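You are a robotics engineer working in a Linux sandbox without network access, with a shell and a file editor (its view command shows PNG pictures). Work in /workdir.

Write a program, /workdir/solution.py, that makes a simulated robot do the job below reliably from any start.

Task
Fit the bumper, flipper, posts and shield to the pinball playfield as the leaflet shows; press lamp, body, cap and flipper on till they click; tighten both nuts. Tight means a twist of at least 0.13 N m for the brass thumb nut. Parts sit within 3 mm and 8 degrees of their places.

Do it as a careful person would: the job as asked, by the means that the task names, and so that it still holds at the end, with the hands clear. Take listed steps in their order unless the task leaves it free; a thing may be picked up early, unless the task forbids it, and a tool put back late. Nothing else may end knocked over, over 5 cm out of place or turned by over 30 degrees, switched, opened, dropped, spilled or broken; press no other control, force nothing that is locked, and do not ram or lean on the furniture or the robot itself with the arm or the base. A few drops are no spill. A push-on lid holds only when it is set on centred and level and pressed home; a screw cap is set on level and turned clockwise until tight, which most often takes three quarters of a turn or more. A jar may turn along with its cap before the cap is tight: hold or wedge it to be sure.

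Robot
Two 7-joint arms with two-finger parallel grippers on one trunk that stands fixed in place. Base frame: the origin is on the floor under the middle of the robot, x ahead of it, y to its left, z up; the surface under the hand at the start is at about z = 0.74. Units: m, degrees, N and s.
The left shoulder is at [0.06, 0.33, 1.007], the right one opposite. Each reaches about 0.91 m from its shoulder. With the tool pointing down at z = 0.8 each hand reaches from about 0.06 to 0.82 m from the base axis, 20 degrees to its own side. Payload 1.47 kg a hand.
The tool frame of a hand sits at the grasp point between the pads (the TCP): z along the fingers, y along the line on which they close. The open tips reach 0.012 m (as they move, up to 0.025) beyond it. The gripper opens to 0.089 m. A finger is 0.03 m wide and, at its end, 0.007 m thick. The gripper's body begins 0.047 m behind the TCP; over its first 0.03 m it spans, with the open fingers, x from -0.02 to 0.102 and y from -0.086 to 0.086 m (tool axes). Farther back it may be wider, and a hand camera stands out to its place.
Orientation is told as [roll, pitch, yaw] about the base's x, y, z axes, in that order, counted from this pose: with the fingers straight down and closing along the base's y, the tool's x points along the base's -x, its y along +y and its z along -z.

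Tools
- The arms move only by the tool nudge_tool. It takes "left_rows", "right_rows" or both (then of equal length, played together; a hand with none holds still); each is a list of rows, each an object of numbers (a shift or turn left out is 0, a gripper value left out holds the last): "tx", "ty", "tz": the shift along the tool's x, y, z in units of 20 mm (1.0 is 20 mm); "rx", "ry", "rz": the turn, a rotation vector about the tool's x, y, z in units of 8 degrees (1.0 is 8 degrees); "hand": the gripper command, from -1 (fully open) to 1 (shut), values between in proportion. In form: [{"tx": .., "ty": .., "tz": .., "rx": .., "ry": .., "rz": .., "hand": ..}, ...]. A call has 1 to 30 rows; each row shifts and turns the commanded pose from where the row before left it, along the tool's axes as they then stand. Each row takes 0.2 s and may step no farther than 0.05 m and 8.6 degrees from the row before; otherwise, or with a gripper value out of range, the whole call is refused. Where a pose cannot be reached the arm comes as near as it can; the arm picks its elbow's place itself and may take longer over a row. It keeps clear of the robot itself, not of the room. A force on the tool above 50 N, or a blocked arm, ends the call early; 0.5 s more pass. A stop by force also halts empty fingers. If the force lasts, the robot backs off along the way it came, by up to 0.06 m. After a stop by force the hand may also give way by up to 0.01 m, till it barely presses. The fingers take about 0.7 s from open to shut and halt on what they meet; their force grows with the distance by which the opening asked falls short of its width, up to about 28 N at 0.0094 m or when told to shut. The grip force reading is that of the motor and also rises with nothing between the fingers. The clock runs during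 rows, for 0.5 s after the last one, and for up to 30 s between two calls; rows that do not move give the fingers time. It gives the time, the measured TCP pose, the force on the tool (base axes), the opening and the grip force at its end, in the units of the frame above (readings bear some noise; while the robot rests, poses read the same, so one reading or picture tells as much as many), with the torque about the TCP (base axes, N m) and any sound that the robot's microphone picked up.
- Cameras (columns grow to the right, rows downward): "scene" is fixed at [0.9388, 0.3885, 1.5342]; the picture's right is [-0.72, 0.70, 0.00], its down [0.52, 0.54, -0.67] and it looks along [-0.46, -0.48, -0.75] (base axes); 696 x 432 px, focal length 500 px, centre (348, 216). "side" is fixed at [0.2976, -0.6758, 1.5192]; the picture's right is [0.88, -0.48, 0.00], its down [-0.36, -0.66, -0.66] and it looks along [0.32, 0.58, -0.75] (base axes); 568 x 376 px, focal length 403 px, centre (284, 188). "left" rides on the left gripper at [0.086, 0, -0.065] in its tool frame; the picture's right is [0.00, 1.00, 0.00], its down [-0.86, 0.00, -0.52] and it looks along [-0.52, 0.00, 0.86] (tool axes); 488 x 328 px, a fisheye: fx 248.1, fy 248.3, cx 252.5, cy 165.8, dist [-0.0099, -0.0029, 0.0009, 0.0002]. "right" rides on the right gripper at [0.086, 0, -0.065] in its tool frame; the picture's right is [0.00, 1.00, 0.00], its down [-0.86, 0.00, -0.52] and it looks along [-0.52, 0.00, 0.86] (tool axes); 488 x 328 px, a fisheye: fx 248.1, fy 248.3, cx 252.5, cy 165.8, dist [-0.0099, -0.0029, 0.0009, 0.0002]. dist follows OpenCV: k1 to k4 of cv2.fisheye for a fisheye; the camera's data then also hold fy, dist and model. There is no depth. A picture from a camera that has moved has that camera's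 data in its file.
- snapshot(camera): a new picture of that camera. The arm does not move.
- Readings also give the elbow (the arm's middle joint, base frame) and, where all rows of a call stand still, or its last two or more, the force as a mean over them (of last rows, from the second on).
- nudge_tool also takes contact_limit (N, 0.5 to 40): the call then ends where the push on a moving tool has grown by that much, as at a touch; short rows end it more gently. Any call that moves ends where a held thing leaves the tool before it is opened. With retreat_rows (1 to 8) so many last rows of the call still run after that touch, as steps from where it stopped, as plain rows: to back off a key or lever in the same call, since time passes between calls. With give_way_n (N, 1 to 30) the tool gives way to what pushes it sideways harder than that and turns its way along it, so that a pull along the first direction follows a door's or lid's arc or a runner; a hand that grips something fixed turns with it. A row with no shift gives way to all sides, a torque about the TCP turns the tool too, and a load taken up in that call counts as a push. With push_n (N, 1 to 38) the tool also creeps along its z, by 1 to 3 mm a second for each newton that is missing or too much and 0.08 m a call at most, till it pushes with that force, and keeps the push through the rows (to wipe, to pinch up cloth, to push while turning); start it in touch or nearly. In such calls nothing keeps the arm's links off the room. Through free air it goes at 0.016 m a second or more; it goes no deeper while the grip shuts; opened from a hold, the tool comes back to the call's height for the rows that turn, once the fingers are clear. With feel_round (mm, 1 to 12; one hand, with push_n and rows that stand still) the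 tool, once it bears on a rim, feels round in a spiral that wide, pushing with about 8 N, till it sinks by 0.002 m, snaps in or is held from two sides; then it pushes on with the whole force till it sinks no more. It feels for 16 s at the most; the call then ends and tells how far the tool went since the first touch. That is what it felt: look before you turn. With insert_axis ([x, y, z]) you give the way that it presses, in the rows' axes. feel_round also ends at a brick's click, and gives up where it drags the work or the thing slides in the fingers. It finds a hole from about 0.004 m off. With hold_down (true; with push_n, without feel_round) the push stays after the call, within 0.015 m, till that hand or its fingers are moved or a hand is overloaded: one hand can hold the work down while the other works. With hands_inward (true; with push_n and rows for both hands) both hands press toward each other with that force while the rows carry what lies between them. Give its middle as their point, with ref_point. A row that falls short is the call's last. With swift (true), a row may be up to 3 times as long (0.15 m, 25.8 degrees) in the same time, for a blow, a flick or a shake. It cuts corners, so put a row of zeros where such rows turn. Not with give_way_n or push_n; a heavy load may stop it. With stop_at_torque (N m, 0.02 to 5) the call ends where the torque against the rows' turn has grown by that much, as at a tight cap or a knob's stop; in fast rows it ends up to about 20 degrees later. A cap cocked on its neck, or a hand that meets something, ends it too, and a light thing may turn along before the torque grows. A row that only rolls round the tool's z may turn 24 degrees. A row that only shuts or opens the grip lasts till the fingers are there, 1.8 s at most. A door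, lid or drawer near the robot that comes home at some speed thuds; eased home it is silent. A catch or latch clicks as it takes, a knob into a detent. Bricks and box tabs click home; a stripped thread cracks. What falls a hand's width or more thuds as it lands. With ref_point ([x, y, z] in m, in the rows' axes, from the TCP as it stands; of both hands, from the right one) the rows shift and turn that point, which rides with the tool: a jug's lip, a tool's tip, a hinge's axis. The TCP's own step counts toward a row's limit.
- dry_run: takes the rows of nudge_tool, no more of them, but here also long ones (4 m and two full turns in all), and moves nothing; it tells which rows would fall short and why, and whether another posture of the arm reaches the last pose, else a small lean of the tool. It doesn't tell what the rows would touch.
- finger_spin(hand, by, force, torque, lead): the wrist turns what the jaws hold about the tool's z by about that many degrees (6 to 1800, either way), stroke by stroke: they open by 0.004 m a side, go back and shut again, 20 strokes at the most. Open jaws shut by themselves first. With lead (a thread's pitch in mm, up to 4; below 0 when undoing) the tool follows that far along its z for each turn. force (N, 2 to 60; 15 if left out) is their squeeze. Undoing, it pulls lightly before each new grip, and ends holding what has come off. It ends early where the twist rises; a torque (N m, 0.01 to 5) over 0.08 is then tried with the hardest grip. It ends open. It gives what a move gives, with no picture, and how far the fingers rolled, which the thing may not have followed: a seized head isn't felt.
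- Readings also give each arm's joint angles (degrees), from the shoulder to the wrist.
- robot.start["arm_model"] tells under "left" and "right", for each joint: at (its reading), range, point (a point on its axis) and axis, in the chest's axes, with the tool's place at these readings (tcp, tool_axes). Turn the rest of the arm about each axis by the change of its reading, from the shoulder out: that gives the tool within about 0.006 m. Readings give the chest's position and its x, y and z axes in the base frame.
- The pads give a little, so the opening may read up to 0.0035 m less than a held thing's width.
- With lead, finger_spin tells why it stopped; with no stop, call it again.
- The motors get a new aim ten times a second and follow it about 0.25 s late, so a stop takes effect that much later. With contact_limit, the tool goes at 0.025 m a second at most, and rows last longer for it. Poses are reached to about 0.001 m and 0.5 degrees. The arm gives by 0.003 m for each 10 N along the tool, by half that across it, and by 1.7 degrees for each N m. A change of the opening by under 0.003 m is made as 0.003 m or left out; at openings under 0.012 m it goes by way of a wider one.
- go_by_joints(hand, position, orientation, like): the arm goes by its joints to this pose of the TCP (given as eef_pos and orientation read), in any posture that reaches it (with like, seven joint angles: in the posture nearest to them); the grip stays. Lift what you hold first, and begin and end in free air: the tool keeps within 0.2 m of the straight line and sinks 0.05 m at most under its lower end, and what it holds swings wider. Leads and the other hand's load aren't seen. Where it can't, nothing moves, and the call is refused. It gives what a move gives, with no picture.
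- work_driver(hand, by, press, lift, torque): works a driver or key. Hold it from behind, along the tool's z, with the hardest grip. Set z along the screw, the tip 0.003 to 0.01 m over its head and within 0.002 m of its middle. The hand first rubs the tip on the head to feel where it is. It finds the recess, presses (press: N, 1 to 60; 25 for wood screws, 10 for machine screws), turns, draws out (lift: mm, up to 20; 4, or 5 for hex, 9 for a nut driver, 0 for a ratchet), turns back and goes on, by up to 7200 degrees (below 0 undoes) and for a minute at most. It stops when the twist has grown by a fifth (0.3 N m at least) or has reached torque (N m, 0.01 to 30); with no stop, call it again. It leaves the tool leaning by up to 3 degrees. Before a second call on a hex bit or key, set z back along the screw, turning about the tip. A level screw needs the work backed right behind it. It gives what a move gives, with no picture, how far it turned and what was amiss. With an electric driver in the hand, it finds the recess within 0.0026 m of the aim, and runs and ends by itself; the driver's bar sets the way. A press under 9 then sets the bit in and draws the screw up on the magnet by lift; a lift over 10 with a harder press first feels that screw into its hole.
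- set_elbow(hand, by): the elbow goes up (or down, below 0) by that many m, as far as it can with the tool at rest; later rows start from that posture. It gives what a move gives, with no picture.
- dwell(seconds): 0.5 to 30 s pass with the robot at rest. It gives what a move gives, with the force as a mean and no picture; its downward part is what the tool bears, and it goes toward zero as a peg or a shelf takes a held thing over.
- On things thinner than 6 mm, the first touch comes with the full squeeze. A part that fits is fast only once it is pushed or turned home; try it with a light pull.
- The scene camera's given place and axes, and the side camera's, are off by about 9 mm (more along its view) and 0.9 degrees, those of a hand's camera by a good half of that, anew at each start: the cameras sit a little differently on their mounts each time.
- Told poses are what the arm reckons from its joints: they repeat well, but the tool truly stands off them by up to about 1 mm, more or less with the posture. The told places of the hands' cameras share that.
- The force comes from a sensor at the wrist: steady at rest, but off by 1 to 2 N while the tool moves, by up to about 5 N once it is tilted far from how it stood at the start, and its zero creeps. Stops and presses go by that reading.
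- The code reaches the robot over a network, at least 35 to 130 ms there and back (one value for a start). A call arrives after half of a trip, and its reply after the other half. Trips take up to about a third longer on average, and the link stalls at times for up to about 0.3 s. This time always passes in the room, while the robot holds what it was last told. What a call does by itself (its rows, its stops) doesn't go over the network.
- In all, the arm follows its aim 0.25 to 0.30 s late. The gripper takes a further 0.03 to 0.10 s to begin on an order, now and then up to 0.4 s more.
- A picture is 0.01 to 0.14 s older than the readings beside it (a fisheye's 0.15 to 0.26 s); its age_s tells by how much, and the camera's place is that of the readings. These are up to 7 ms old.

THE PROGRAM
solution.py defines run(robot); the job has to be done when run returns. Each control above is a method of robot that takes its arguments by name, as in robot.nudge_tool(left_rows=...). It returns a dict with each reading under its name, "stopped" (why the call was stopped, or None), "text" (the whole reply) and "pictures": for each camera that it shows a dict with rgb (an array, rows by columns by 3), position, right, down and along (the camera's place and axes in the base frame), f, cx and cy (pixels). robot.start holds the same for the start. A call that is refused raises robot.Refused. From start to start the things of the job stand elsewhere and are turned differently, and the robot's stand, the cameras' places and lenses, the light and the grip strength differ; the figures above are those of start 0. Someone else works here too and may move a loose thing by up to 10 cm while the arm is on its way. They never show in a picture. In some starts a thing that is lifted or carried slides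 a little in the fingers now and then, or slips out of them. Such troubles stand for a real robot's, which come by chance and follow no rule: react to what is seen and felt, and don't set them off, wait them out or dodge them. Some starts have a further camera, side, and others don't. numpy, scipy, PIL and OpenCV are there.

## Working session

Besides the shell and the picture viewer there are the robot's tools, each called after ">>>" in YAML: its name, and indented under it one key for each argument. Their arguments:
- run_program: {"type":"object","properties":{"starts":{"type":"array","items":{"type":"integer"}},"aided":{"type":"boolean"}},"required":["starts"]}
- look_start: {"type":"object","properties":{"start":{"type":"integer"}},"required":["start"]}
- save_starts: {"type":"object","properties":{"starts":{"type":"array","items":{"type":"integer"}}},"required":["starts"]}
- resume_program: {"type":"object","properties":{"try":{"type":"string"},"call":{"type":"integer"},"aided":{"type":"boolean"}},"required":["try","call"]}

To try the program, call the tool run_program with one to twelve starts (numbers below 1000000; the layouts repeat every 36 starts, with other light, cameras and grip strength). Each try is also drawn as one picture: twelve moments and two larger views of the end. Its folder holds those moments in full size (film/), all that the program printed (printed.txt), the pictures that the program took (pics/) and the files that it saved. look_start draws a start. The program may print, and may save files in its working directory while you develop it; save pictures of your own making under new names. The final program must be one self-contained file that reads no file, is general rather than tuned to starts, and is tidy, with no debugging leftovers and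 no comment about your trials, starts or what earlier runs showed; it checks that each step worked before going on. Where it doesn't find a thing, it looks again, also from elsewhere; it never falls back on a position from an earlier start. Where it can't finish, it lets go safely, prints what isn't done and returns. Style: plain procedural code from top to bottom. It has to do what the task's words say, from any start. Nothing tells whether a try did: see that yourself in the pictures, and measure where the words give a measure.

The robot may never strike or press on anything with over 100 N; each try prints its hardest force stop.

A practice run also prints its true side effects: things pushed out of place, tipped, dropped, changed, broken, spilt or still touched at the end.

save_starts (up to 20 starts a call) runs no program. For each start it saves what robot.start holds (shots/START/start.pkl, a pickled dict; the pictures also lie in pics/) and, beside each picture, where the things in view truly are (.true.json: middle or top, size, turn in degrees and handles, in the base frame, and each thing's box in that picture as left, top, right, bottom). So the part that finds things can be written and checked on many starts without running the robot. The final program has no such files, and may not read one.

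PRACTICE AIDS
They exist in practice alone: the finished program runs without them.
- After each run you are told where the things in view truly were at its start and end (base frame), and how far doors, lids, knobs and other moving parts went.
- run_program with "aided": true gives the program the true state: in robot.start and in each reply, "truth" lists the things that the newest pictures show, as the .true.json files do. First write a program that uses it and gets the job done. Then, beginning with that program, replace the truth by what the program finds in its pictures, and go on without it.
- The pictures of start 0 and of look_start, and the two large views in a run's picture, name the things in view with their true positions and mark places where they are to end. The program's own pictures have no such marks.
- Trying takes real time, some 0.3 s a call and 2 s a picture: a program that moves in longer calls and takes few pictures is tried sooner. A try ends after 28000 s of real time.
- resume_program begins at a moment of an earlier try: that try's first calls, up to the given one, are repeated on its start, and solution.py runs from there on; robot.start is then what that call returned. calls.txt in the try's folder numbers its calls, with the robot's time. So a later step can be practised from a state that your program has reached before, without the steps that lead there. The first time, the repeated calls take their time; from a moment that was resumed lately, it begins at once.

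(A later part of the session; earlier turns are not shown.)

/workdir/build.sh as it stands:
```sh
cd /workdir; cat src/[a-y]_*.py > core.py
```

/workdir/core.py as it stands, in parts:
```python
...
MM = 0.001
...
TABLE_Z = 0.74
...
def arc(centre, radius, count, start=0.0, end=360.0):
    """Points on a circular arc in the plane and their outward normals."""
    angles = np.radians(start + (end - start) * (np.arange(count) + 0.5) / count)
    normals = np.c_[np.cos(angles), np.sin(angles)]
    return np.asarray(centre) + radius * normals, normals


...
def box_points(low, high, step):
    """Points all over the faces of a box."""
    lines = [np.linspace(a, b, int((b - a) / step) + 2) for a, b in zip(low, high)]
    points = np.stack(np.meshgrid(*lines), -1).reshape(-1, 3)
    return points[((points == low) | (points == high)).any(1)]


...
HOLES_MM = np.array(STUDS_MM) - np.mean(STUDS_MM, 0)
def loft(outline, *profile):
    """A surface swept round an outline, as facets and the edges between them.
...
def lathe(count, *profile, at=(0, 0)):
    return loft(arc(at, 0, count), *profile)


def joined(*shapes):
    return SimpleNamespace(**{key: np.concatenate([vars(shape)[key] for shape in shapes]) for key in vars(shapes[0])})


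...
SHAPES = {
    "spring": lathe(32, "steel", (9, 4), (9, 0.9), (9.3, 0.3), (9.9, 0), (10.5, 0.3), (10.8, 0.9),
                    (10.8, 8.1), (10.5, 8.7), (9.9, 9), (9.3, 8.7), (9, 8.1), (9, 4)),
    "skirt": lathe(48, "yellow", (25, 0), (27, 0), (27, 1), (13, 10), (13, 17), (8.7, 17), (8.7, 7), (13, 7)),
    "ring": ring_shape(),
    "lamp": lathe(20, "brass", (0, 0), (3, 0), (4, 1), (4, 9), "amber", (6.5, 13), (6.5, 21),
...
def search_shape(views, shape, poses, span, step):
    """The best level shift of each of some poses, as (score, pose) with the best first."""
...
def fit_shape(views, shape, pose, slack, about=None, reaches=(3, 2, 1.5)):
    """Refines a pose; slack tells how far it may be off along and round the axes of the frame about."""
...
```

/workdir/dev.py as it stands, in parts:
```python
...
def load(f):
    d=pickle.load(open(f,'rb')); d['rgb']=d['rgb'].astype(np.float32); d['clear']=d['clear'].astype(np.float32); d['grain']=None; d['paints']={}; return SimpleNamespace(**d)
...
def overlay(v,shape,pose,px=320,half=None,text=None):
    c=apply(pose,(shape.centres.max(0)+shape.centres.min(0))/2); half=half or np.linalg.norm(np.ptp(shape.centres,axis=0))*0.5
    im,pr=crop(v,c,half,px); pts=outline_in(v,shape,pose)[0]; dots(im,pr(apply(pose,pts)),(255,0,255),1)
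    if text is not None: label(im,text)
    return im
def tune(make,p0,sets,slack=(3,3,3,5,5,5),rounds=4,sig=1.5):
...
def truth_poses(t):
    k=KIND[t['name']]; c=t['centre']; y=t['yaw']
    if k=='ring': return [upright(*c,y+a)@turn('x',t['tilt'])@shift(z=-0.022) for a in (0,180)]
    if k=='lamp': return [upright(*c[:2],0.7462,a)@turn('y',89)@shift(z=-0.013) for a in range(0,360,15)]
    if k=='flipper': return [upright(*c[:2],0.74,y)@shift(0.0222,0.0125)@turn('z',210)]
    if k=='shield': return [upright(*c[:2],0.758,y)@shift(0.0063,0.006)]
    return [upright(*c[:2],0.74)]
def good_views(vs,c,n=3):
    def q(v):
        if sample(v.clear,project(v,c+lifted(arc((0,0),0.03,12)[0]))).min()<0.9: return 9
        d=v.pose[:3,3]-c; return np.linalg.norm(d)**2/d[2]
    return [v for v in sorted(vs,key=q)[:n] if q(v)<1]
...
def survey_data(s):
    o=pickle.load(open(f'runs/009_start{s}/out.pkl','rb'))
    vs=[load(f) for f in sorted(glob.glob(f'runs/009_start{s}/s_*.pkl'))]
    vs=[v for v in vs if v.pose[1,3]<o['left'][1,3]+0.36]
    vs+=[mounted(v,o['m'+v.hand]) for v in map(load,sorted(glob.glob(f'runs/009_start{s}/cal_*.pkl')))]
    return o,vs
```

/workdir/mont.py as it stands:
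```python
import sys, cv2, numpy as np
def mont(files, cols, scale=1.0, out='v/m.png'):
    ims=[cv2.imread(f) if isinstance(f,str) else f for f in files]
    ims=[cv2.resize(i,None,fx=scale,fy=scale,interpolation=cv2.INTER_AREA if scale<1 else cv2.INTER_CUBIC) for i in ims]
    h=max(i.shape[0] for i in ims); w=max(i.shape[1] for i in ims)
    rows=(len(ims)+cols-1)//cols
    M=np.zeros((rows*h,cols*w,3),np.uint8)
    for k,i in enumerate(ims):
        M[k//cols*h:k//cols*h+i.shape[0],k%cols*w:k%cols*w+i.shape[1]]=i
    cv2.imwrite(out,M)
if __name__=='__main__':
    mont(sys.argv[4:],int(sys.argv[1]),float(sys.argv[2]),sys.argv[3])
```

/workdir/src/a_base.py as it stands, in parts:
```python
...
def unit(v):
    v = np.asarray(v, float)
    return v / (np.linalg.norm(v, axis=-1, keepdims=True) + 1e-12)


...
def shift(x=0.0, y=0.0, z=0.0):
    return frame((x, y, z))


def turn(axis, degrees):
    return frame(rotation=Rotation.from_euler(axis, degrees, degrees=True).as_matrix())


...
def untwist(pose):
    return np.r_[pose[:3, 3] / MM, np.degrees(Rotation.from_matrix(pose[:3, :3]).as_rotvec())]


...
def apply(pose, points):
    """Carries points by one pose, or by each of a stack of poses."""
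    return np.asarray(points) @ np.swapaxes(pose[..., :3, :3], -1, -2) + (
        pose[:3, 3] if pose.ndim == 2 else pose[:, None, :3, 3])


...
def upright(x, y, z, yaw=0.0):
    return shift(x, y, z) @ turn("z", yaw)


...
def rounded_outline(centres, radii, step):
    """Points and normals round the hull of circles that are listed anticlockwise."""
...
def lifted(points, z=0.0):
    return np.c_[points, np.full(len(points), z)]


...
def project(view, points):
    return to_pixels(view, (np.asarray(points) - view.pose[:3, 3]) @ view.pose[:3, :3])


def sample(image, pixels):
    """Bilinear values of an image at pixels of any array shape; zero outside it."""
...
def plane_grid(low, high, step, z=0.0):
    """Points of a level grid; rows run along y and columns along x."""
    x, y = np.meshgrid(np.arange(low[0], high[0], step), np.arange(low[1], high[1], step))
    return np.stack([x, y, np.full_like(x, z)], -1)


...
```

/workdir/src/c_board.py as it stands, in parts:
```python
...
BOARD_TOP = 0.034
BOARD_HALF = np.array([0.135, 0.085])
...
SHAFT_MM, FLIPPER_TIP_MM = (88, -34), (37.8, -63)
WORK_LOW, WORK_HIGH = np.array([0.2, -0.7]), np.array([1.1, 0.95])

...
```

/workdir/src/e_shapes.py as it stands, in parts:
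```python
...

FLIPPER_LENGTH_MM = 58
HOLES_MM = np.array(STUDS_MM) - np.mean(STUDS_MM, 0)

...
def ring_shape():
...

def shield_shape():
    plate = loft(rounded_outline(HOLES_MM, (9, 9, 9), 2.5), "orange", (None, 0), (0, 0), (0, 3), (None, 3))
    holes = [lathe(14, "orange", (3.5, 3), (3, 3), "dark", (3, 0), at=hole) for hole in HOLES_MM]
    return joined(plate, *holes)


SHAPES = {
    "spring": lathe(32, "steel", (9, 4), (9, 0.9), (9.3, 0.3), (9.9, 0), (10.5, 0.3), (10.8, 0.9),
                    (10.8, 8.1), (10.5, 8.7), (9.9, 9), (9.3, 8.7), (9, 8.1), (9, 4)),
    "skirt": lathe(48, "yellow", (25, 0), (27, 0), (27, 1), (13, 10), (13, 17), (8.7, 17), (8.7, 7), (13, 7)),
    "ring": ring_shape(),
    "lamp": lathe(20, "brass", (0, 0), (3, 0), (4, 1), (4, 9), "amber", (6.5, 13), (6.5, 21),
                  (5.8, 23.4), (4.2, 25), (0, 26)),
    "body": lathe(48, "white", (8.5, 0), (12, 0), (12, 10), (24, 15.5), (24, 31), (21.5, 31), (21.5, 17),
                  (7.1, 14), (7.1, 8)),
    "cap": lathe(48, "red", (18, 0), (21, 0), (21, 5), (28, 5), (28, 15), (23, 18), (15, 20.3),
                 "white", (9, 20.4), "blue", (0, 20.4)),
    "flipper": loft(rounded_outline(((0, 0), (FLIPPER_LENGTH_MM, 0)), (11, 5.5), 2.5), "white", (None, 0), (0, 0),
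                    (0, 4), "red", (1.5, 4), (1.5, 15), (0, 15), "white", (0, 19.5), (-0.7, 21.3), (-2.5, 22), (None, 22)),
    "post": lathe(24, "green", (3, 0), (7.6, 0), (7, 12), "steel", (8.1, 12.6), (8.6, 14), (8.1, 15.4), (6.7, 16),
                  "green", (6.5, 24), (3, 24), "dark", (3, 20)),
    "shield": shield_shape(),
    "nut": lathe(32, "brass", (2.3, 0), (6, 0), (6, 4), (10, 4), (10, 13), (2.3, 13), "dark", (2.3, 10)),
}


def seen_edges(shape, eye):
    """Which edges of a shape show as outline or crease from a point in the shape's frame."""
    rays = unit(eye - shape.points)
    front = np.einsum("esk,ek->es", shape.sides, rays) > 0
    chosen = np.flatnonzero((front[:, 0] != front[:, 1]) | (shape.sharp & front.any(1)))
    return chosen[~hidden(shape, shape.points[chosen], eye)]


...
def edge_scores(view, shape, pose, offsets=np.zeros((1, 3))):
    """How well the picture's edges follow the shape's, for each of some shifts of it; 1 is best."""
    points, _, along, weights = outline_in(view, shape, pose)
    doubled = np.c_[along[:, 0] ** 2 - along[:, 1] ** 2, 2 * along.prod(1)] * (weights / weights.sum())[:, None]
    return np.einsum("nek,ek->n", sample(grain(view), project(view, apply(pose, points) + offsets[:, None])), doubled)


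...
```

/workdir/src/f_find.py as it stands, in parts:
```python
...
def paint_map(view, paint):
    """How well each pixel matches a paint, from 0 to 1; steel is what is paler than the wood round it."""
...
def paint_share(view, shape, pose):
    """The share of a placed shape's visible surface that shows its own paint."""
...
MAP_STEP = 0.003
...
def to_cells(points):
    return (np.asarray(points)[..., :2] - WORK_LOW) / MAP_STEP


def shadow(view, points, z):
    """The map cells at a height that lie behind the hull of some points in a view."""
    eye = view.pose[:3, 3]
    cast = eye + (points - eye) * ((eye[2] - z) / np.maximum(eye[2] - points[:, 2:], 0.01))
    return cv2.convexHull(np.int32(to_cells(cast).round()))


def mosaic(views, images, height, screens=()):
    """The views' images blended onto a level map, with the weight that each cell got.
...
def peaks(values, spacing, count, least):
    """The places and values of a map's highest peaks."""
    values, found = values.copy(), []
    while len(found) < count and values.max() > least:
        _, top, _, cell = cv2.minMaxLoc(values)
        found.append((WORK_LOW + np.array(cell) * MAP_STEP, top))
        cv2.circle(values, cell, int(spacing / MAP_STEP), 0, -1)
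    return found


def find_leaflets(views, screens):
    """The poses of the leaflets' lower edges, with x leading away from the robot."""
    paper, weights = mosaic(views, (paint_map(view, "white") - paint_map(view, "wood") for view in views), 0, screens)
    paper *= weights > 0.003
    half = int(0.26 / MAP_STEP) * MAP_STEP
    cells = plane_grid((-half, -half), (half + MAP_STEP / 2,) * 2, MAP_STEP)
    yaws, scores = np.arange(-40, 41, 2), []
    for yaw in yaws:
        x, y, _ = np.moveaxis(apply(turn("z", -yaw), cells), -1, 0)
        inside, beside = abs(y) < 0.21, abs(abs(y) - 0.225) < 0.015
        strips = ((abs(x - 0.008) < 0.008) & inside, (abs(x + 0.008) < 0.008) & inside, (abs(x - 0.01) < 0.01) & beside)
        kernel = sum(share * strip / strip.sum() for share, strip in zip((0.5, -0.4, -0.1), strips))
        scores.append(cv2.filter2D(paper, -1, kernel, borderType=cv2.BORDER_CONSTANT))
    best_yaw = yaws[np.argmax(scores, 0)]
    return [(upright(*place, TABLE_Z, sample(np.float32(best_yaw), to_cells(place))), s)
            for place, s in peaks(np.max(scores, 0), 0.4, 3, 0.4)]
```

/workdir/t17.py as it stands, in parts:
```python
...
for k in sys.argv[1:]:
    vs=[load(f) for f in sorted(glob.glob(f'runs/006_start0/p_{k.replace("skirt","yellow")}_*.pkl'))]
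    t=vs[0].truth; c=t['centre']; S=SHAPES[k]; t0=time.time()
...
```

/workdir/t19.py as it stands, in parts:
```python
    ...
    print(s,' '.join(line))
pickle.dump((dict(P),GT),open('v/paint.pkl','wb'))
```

View /workdir/v/m.png

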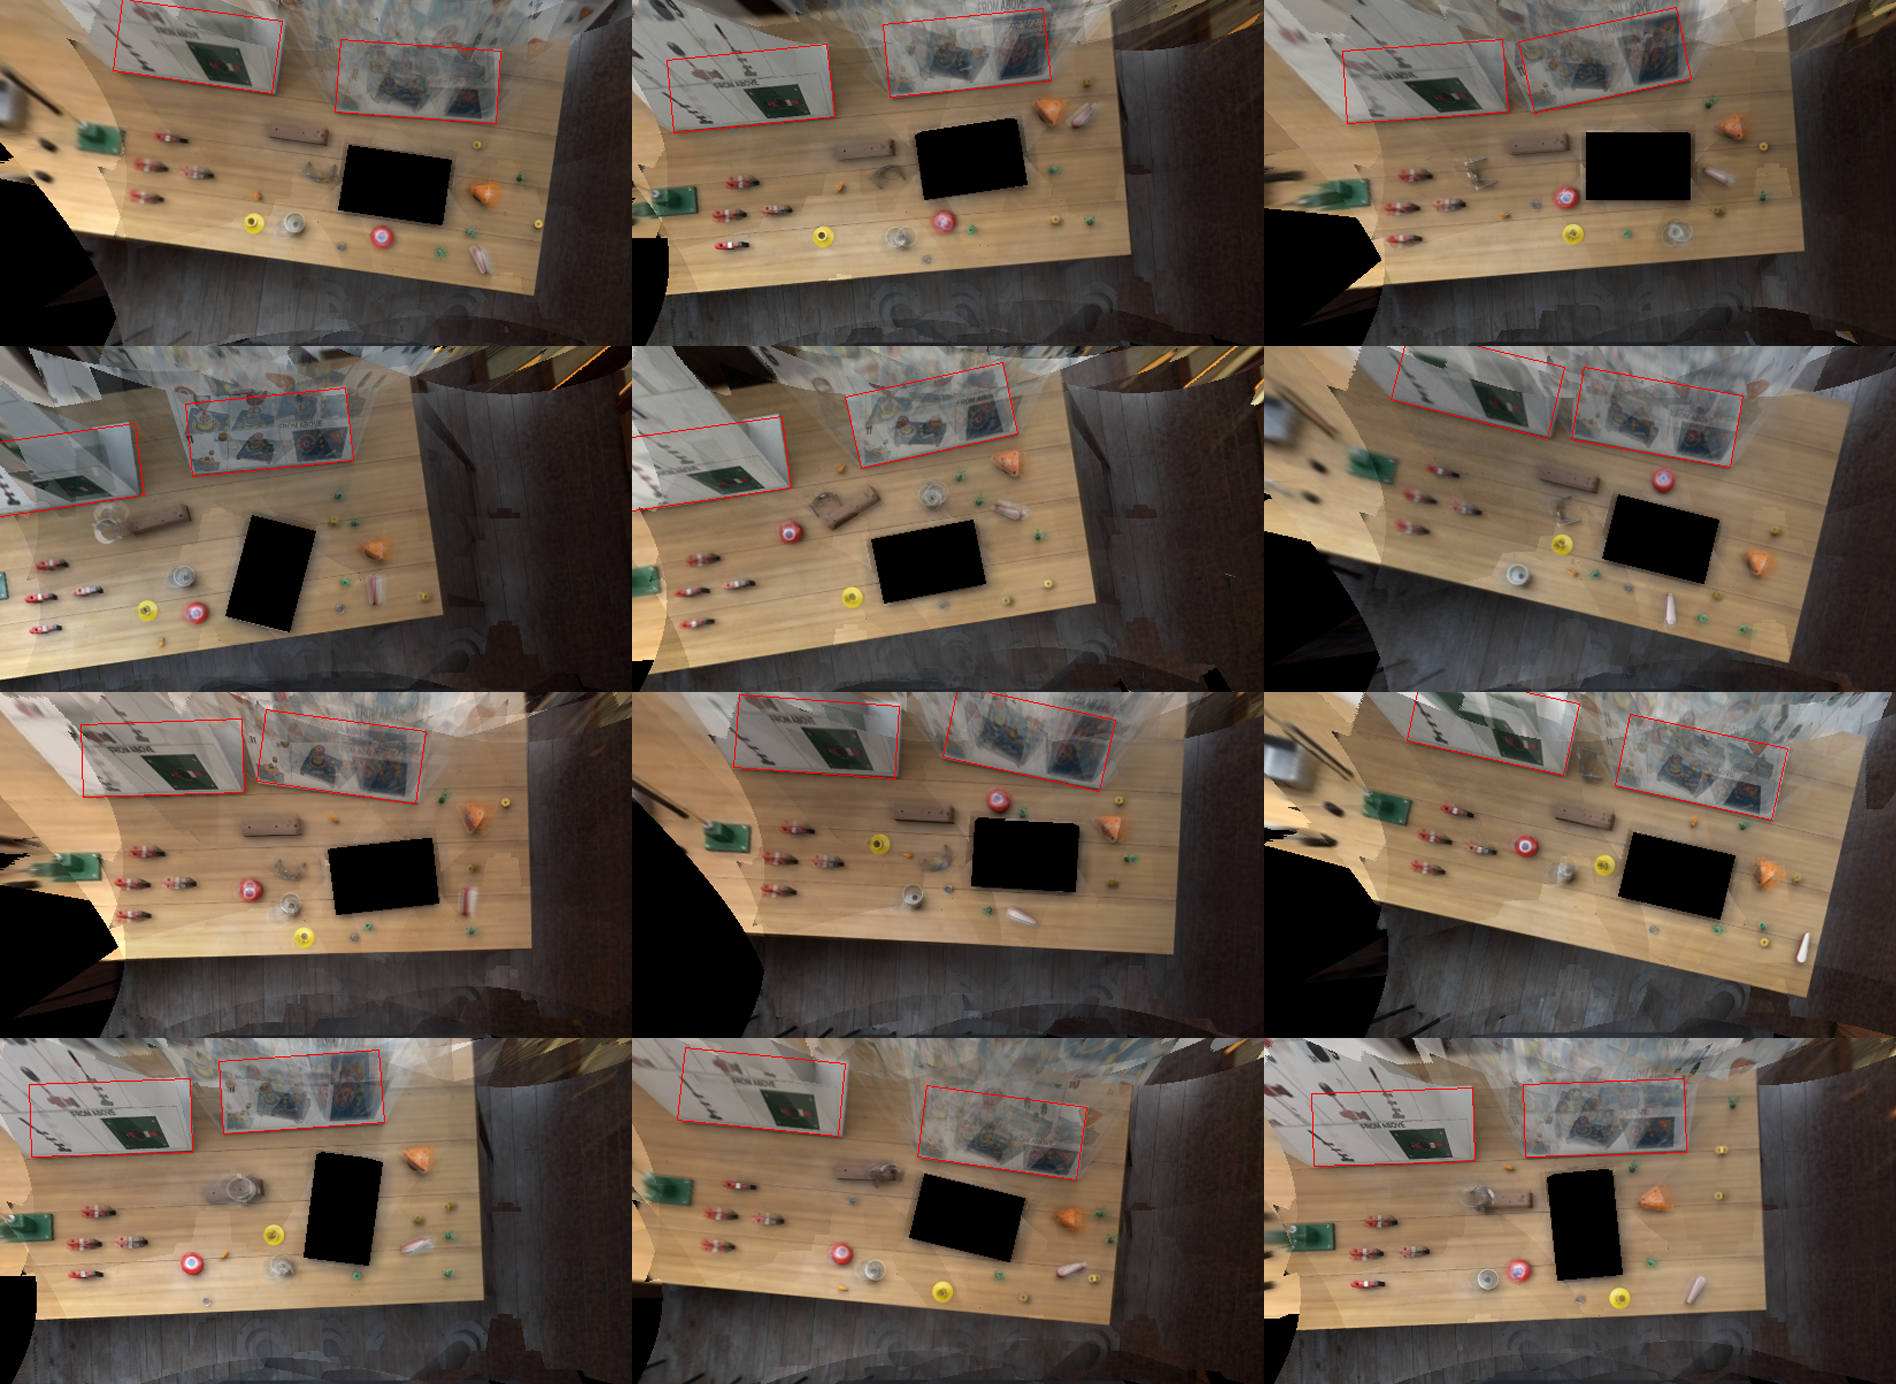

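```bash
cd /workdir && cat > t22.py <<'E'
from dev import *
def st(k):
    vs=[load(f) for f in sorted(glob.glob(f'runs/006_start0/p_{k.replace("skirt","yellow")}_*.pkl'))]
    return [[vs,search_shape(vs,SHAPES[k],truth_poses(vs[0].truth),0.003,0.0005)[0][1]]]
s=st('shield'); vs,p=s[0]; p=fit_shape(vs,SHAPES['shield'],p,(3,3,.3,.1,.1,3))[1]
im=sample(vs[0].rgb,project(vs[0],apply(p,plane_grid((-.02,-.02),(.02,.02),0.0001,0.003)))); m=im[...,2]>(im[...,2].max()+np.median(im[...,2]))/2
y,x=np.nonzero(m); z=(x-x.mean()+1j*(y-y.mean()))/10; print('star',x.mean()/10-20,y.mean()/10-20,np.degrees(np.angle((z**5).sum()))/5,abs(z).max(),len(z)/100)
a0=np.degrees(np.angle((z**5).sum()))/5
def shield(p):
    r,h,sx,sy,a,ro,ri=p
    plate = loft(rounded_outline(HOLES_MM, (r,)*3, 2.5), "orange", (None, 0), (0, 0), (0, 3), (None, 3))
    holes = [lathe(14, "orange", (3.5, 3), (h, 3), "dark", (h, 0), at=hole) for hole in HOLES_MM]
    tips=arc((0,0),1,10,a-18,a+342)[0]*np.tile((ro,ri),5)[:,None]
    star=np.linspace(tips,np.roll(tips,-1,0),3,endpoint=False,axis=1).reshape(-1,2)
    return joined(plate,*holes,loft((star+(sx,sy),unit(star)),'orange',(0.5,3.1),(0,3.1),'white',(None,3.1)))
S=tune(shield,[9,3,x.mean()/10-20,y.mean()/10-20,a0,12,4.8],s,(3,3,.3,.1,.1,3)); ims=[overlay(v,S,s[0][1],380) for v in vs]; print(untwist(s[0][1]))
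def flip(p):
    L,r0,r1,b,z0,z1,z2,i=p
    return loft(rounded_outline(((0, 0), (L, 0)), (r0, r1), 2.5), "white", (None, 0), (0, 0),(0, z0), "red", (b, z0+b), (b, z1-b), (0, z1), "white", (0, z2), (-0.3*i, z2+0.7*(22-z2)), (-i, 22), (None, 22))
s=st('flipper'); GT=pickle.load(open('v/paint.pkl','rb'))[1]; 
for n in (0,2,3,7,8):
    p=[p for k,p in GT[n] if k=='flipper'][0]; s.append([good_views(survey_data(n)[1],p[:3,3],4),p])
S=tune(flip,[58,11,5.5,1.5,4,15,19.5,2.5],s,(3,3,.3,.1,.1,3)); ims+=[overlay(v,S,s[0][1],380) for v in s[0][0]]; print([p[2,3] for _,p in s])
def lamp(p):
    rb,zb,z1,r,z2,r3,r4=p
    return lathe(20,'brass',(0,0),(rb-1,0),(rb,1),(rb,zb),'amber',(r,z1),(r,z2),(r3,23.5),(r4,25.3),(0,26))
s=st('lamp'); S=tune(lamp,[4,9,13,6.5,21,5.8,4],s); ims+=[overlay(v,S,s[0][1],380) for v in s[0][0]]; print(s[0][1][:3,2:])
def cap(p):
    r,z0,z1,z2,z3,rw,rb=p
    return lathe(48, "red", (18, 0), (21, 0), (21, z0), (r, z0), (r, z1), (23, z2), (rw, z3),"white", (rb, z3), "blue", (0, z3))
s=st('cap'); S=tune(cap,[28,5,15,18,20.3,15,9],s); ims+=[overlay(s[0][0][2],S,s[0][1],380)]; print(s[0][1][:3,2:])
def body(p):
    r,ri,z0,z1,z2,rh,hub=p
    return lathe(48, "white", (8.5, 0), (hub, 0), (hub, 10), (r, z0), (r, 31), (ri, 31), (ri, z1),(rh, z2), (rh, 8))
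s=st('body'); S=tune(body,[24,21.5,15.5,17,14,7.1,12],s); ims+=[overlay(s[0][0][1],S,s[0][1],380)]; print(s[0][1][:3,2:])
mont(ims,5)
E
python3 t22.py
```

```text
star -0.6011926294370333 1.4875480443138152 17.934677530899187 11.336844987935741 176.92
[ 9.75  2.75 -0.13  0.36 18.09 12.48  5.05] [0.882]
[ 9.94  3.   -0.04  0.12 18.13 12.63  5.04] [0.891]
[ 9.95  3.   -0.04  0.14 18.12 12.67  5.03] [0.889]
[ 9.95  3.   -0.04  0.14 18.12 12.69  5.03] [0.889]
[ 597.946 -307.822  758.349    0.017   -0.13   -91.57 ]
[57.9  10.55  5.1   1.91  3.56 15.64 19.96  1.53] [0.754, 0.72, 0.757, 0.778, 0.821, 0.795]
[57.88 10.5   5.04  1.95  3.17 15.26 19.76  1.88] [0.734, 0.72, 0.738, 0.777, 0.821, 0.795]
[57.96 10.5   5.06  2.11  3.33 15.29 19.57  1.53] [0.734, 0.71, 0.719, 0.78, 0.808, 0.782]
[57.96 10.48  5.    2.19  3.14 15.08 19.78  1.79] [0.732, 0.72, 0.718, 0.766, 0.799, 0.781]
[np.float64(0.7404387712364588), np.float64(0.7404325748663925), np.float64(0.7403214879178006), np.float64(0.7413454713796642), np.float64(0.7401940589480166), np.float64(0.739083514851619)]
[ 3.95  9.21 11.9   6.32 21.14  5.53  3.3 ] [0.679]
[ 3.97  9.21 11.73  6.31 21.    5.47  3.23] [0.68]
[ 3.96  9.2  11.69  6.31 21.    5.45  3.22] [0.676]
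[ 3.96  9.21 11.63  6.32 20.92  5.48  3.22] [0.677]
[[ 0.832  0.579]
 [ 0.554  0.266]
 [-0.006  0.746]]
[27.8   5.52 14.61 18.24 20.01 14.95  8.87] [0.919]
[27.79  5.48 14.55 18.33 19.95 14.95  8.87] [0.92]
[27.8   5.47 14.54 18.35 19.94 14.95  8.87] [0.92]
[27.79  5.47 14.55 18.35 19.94 14.95  8.87] [0.92]
[[-0.004  0.483]
 [-0.003 -0.05 ]
 [ 1.     0.741]]
[24.18 21.67 15.88 15.98 12.73  7.06 13.21] [0.869]
[24.19 21.67 15.84 15.96 12.72  7.06 13.22] [0.869]
[24.19 21.68 15.83 15.8  12.71  7.06 13.23] [0.868]
[24.2  21.69 15.86 15.71 12.72  7.06 13.22] [0.866]
[[-0.001  0.511]
 [ 0.002  0.175]
 [ 1.     0.74 ]]
```

View /workdir/v/m.png

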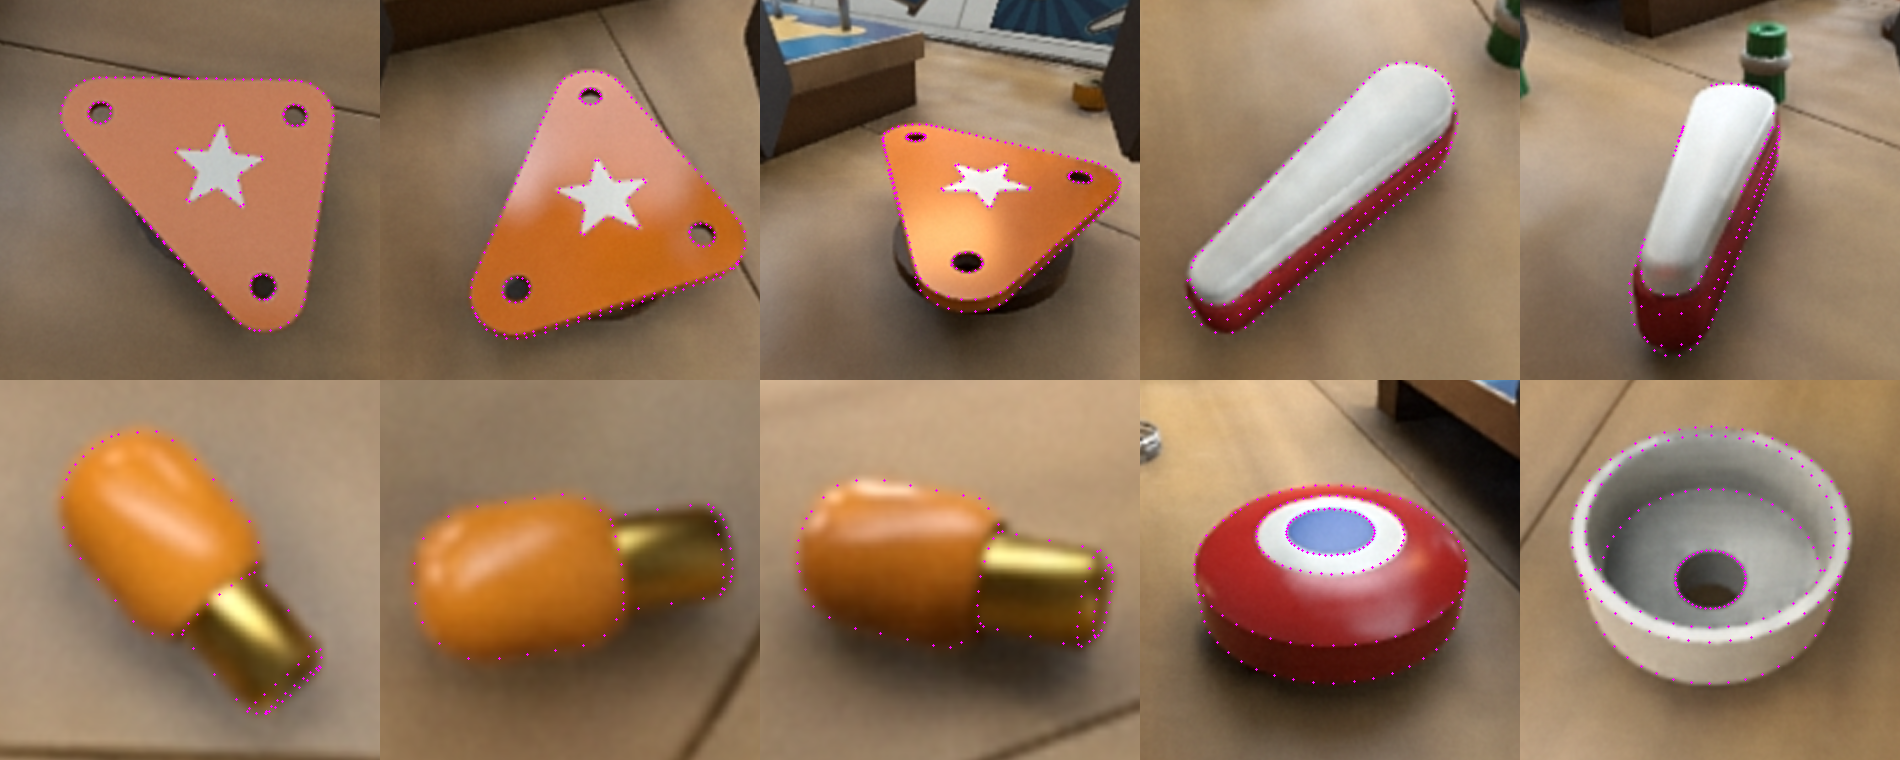

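```bash
cd /workdir && python3 - <<'E'
s=open('src/e_shapes.py').read()
a=s.index('def shield_shape'); b=s.index('def seen_edges')
s=s[:a]+'''def shield_shape():
    plate = loft(rounded_outline(HOLES_MM, (10, 10, 10), 2.5), "orange", (None, 0), (0, 0), (0, 3), (None, 3))
    holes = [lathe(14, "orange", (3.5, 3), (3, 3), "dark", (3, 0), "orange", (3.5, 0), at=hole) for hole in HOLES_MM]
    tips = arc((0, 0), 1, 10)[0] * np.tile((12.7, 5), 5)[:, None]
    star = np.linspace(tips, np.roll(tips, -1, 0), 3, endpoint=False, axis=1).reshape(-1, 2)
    return joined(plate, *holes, loft((star, unit(star)), "orange", (0.5, 3.1), (0, 3.1), "white", (None, 3.1)))


SHAPES = {
    "spring": lathe(32, "steel", (9.1, 4), (9.1, 1.3), (9.35, 0.75), (9.9, 0.5), (10.45, 0.75), (10.7, 1.3),
                    (10.7, 7.7), (10.45, 8.25), (9.9, 8.5), (9.35, 8.25), (9.1, 7.7), (9.1, 4)),
    "skirt": lathe(48, "yellow", (8.7, 7), (13, 7), (25, 0), (27, 0), (27, 1), (13, 10), (13, 17), (8.7, 17), (8.7, 7),
                   (9, 7)),
    "ring": ring_shape(),
    "lamp": lathe(20, "brass", (0, 0), (3, 0), (3.7, 0.3), (4, 1), (4, 9.2), "amber", (6.4, 11.7), (6.4, 21),
                  (5.5, 23.5), (3.2, 25.3), (0, 26)),
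    "body": lathe(48, "white", (8.5, 8), (8.5, 0), (13, 0), (13, 10), (24.1, 15.8), (24.1, 31), (21.6, 31),
                  (21.6, 16), (7.1, 12.8), (7.1, 8)),
    "cap": lathe(48, "red", (0, 12), (18, 12), (18, 0), (21, 0), (21, 5.5), (27.8, 5.5), (27.8, 14.6), (23, 18.4),
                 (15, 20.1), "white", (8.9, 20.1), "blue", (0, 20.1)),
    "flipper": loft(rounded_outline(((0, 0), (58, 0)), (10.5, 5), 2.5), "white", (None, 0), (0, 0), (0, 3.2),
                    "red", (1.4, 4.2), (2, 6), (2, 12.4), (1.4, 14.2), (0, 15.2),
                    "white", (0, 19.8), (-0.6, 21.4), (-2, 22), (None, 22)),
    "post": lathe(24, "green", (3, 0), (7.6, 0), (7, 11.5), "steel", (8.1, 12.2), (8.6, 13.6), (8.1, 15), (6.7, 15.7),
                  "green", (6.5, 24), (3, 24), "dark", (3, 20)),
    "shield": shield_shape(),
    "nut": lathe(32, "dark", (2.3, 3), (2.3, 0), "brass", (6, 0), (6, 4), (10, 4), (10, 13), (2.3, 13), "dark", (2.3, 10)),
}


'''+s[b:]
s=s.replace('FLIPPER_LENGTH_MM = 58\n','')
open('src/e_shapes.py','w').write(s)
s=open('src/f_find.py').read()
s=s.replace('''    return [(upright(*place, TABLE_Z, sample(np.float32(best_yaw), to_cells(place))), s)
            for place, s in peaks(np.max(scores, 0), 0.4, 3, 0.4)]''','''    return [upright(*place, TABLE_Z, sample(np.float32(best_yaw), to_cells(place)))
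            for place in peaks(np.max(scores, 0), 0.4, 3, 0.4)]''')
s=s.replace('''        _, top, _, cell = cv2.minMaxLoc(values)
        found.append((WORK_LOW + np.array(cell) * MAP_STEP, top))''','''        cell = cv2.minMaxLoc(values)[3]
        found.append(WORK_LOW + np.array(cell) * MAP_STEP)''').replace("The places and values of a map","The places of a map")
s+='''

def screens_of(job):
    """The corners of the playfield and of the leaflets."""
    wedge = [(x, y, z) for y in (-0.215, 0.215) for x, z in ((-0.004, 0), (0.135, 0.267), (0.195, 0))]
    board = box_points((*-BOARD_HALF - 0.002, -BOARD_TOP), (*BOARD_HALF + 0.002, 0), 1)
    return [apply(job.board, board)] + [apply(leaflet, wedge) for leaflet in job.leaflets]


def find_table(job, views):
    """The map cells of the table top round the playfield."""
    wood, weights = mosaic(views, (paint_map(view, "wood") for view in views), 0, screens_of(job))
    wood = cv2.morphologyEx(np.uint8((wood > 0.5) & (weights > 0.003)), cv2.MORPH_OPEN, np.ones((7, 7)))
    outline = max(cv2.findContours(wood, cv2.RETR_EXTERNAL, cv2.CHAIN_APPROX_SIMPLE)[0], key=cv2.contourArea)
    table = cv2.fillConvexPoly(0 * wood, cv2.convexHull(outline), 1)
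    return table * (abs(plane_grid(WORK_LOW, WORK_HIGH, MAP_STEP)[..., 1] - job.board[1, 3]) < PATCH_HALF)


# ---------------------------------------------------------------- finding the parts

def part_kind(count, paint, middle, size, tilts, period, least):
    """How a part is found.

    Its paint shows over a size round its middle, and it rests at one of the tilts;
    it looks the same after a turn by the period (0: round), and a sight scores at least so much.
    """
    return SimpleNamespace(count=count, paint=paint, middle=np.array(middle) * MM, size=size * MM,
                           tilts=tilts, period=period, least=least)


KINDS = {
    "cap": part_kind(1, "red", (0, 0, 16), 56, (0,), 0, 0.4),
    "skirt": part_kind(1, "yellow", (0, 0, 7), 54, (0,), 0, 0.4),
    "shield": part_kind(1, "orange", (0, 0, 3), 56, (0,), 360, 0.4),
    "body": part_kind(1, "steel", (0, 0, 24), 48, (0,), 0, 0.4),
    "flipper": part_kind(1, "steel", (22, 0, 20), 30, (0,), 360, 0.4),
    "post": part_kind(3, "green", (0, 0, 15), 17, (0,), 0, 0.2),
    "nut": part_kind(2, "brass", (0, 0, 10), 20, (0,), 0, 0.3),
    "lamp": part_kind(1, "amber", (0, 0, 17), 14, (90,), 0, 0.2),
    "ring": part_kind(1, "steel", (0, 0, 42), 56, (57, 36, 0), 180, 0.2),
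    "spring": part_kind(1, "steel", (0, 0, 5), 22, (0,), 0, 0.2),
}
REST_HEIGHT = 0.018


def resting(name, place, yaw, tilt, height=0.0):
    """The pose of a part that lies with its middle over a place, on something of that height."""
    pose = turn("z", yaw) @ turn("x", tilt)
    middle = apply(pose, KINDS[name].middle)
    return shift(*place[:2] - middle[:2], TABLE_Z + height - apply(pose, SHAPES[name].points)[:, 2].min()) @ pose


def rest_poses(name, place, tilts, height):
    kind = KINDS[name]
    step = 30 if kind.size < 0.025 else 15
    return [resting(name, place, yaw, tilt, height) for tilt in tilts
            for yaw in range(0, 360 if tilt % 180 else max(kind.period, 1), step)]


def best_views(views, point, radius, count, screens=()):
    """The views that show a spot best."""
    rim = point + lifted(arc((0, 0), radius, 12)[0])

    def worth(view):
        ray = view.pose[:3, 3] - point
        shown = sample(view.clear, project(view, rim))
        for points in screens:
            hull = shadow(view, points, point[2])
            shown = shown * [cv2.pointPolygonTest(hull, tuple(cell), False) < 0 for cell in to_cells(rim)]
        return shown.mean() ** 4 * max(ray[2], 0) ** 0.5 / np.linalg.norm(ray) ** 1.5

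    ranked = sorted(((worth(view), view) for view in views), key=lambda item: -item[0])
    return [view for value, view in ranked[:count] if value >= 0.4 * ranked[0][0]]


def likeness(views, name, pose):
    """How much the views look like a part at a pose, from its edges and its paint."""
    shape = SHAPES[name]
    weight = 0.3 if name == "ring" else 0.8
    return np.mean([edge_scores(view, shape, pose)[0] * (1 - weight * (1 - paint_share(view, shape, pose)))
                    for view in views])


def sight(views, name, poses, span, step):
    """The best fit of a resting part near some poses, as (likeness, pose)."""
    sway = 4 if name == "ring" else 0.3
    fits = []
    for _, pose in search_shape(views[:2], SHAPES[name], poses, span, step)[:4]:
        _, pose = fit_shape(views, SHAPES[name], pose, (4, 4, sway / 2, sway, sway, 10))
        fits.append((likeness(views, name, pose), pose))
    return max(fits, key=lambda item: item[0])


def part_points(part):
    return apply(part.pose, SHAPES[part.name].points[::7])


def find_kind(job, views, name, tilts):
    """Sights of a kind of part anywhere on the table, with the best first."""
    kind = KINDS[name]
    height = REST_HEIGHT * (name == "shield")
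    level = apply(resting(name, np.zeros(2), 0, tilts[0], height), kind.middle)[2]
    screens = screens_of(job)
    paint, weights = mosaic(views, (paint_map(view, kind.paint) for view in views), level - TABLE_Z,
                            screens + [part_points(part) for part in job.parts])
    paint *= job.table * (weights > 0.01)
    width = 0.35 * kind.size / MAP_STEP
    blobs = cv2.GaussianBlur(paint, (0, 0), width) - 0.8 * cv2.GaussianBlur(paint, (0, 0), 2.2 * width)
    found = []
    for place in peaks(blobs, max(0.7 * kind.size, 0.025), kind.count + 5, max(0.01, 0.2 * blobs.max())):
        near = best_views(views, np.r_[place, level], 0.5 * kind.size, 3, screens)
        found.append(sight(near, name, rest_poses(name, place, tilts, height), 0.004 + 0.35 * kind.size, 0.002))
    return sorted(found, key=lambda item: -item[0])
'''
open('src/f_find.py','w').write(s)
s=open('src/c_board.py').read()
s=s.replace('''WORK_LOW, WORK_HIGH = np.array([0.2, -0.7]), np.array([1.1, 0.95])''','''WORK_LOW, WORK_HIGH = np.array([0.15, -0.7]), np.array([1.1, 1.1])
PATCH_HALF = 0.6''')
open('src/c_board.py','w').write(s)
E
./build.sh; cat > t23.py <<'E'
from dev import *
GT=pickle.load(open('v/paint.pkl','rb'))[1]
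for s in map(int,sys.argv[1:]):
    o,vs=survey_data(s); job=SimpleNamespace(board=o['left'],leaflets=[],parts=[]); t0=time.time()
    job.leaflets=find_leaflets(vs,screens_of(job)); job.table=find_table(job,vs); line=[]
    for k,K in KINDS.items():
        F=find_kind(job,vs,k,K.tilts); tr=[];fa=[0]
        for sc,p in F:
            e=min(np.linalg.norm(apply(p,[(0,0,0),K.middle])-apply(q,[(0,0,0),K.middle]),axis=1).max() for n,q in GT[s] if n==k)
            (tr if e<0.004 else fa).append(int(sc*100))
        job.parts+=[SimpleNamespace(name=k,pose=p) for _,p in F[:K.count]]
        line.append(f"{k} {'/'.join(map(str,tr))}:{max(fa)}")
    print(s,' '.join(line),round(time.time()-t0))
    pickle.dump(job,open(f'v/job{s}.pkl','wb'))
E
export OMP_NUM_THREADS=1; python3 t23.py 0 1 2 3 4 5 & python3 t23.py 6 7 8 9 10 11; wait
```

```text
0 cap 90:7 skirt 74:42 shield 74:18 body 70:8 flipper 77/77:17 post 61/54/41:5 nut 72/64:12 lamp 34:12 ring :18 spring 50:12 25
1 cap 84:31 skirt 75:26 shield 70:19 body 69:14 flipper 76/76:24 post 70/58/39:0 nut 60/48:19 lamp 37:0 ring :14 spring 37:9 26
2 cap 84:26 skirt 83:5 shield 66:17 body 77:27 flipper 74/73:19 post 67/45/40:0 nut 71/65:4 lamp 22:6 ring :28 spring 44:24 22
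3 cap 84:36 skirt 80:2 shield 71:15 body 76:15 flipper 77/77:18 post 69/52/51:0 nut 70/66:4 lamp 26:9 ring 62/62:25 spring 57:12 25
4 cap 75:34 skirt 84:5 shield 65:16 body 77:4 flipper 73/73:14 post 48/47/46:0 nut 70/59:11 lamp 36:0 ring :12 spring 54:10 25
5 cap 87:29 skirt 75:41 shield 69:21 body 60:11 flipper 78:14 post 59/57/56:0 nut 72/60:10 lamp 35:13 ring :25 spring 46:22 25
6 cap 80:32 skirt 78:5 shield 52:15 body 54:26 flipper 70/65:23 post 54/37/33:0 nut 43/38:11 lamp 36:8 ring :28 spring :21 25
7 cap 81:34 skirt 67:48 shield 72:15 body 62:10 flipper 81/72:15 post 66/54/52:7 nut 69/67:12 lamp 50:0 ring 47:16 spring 46:18 27
8 cap 70/69:22 skirt 77:7 shield 58:22 body 66:14 flipper 75:10 post 68/49/42:0 nut 74/60:8 lamp 35:18 ring :17 spring 58:15 22
9 cap 80:29 skirt 83:23 shield 66:20 body 71:27 flipper 76/72:18 post 72/56/51:0 nut 71/69:13 lamp 47:0 ring 63:35 spring :23 24
10 cap 79:40 skirt 86:9 shield 68:21 body 68:9 flipper 76/76:13 post 67/47/45:0 nut 74/53:12 lamp 29:0 ring 39:14 spring :19 25
11 cap 82:29 skirt 83:14 shield 70:15 body 72:24 flipper 79/78:17 post 54/47/27:0 nut 64/60:17 lamp 44:6 ring 65:24 spring 51:9 27
```

```bash
cd /workdir && cat > t24.py <<'E'
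from dev import *
GT=pickle.load(open('v/paint.pkl','rb'))[1]; ims=[]
for s in (0,6,8,10):
    o,vs=survey_data(s); job=pickle.load(open(f'v/job{s}.pkl','rb'))
    scr=screens_of(job)+[part_points(p) for p in job.parts if p.name not in('ring','spring')]
    for h,f in ((0.005,lambda v:paint_map(v,'steel')),(0.022,lambda v:paint_map(v,'steel')),(0.015,oddness)):
        m,w=mosaic(vs,map(f,vs),h,scr); im=np.dstack([m*255]*3).astype(np.uint8); im[(job.table*(w>0.01))==0]=(90,30,0)
        for k,p in GT[s]:
            if k in('ring','spring'): cv2.circle(im,np.int32(to_cells(apply(p,KINDS[k].middle))),14,(0,0,255))
        ims.append(np.rot90(im[30:480])[:,::-1])
mont(ims,3,1.2)
E
python3 t24.py
```

```text
(no output)
```

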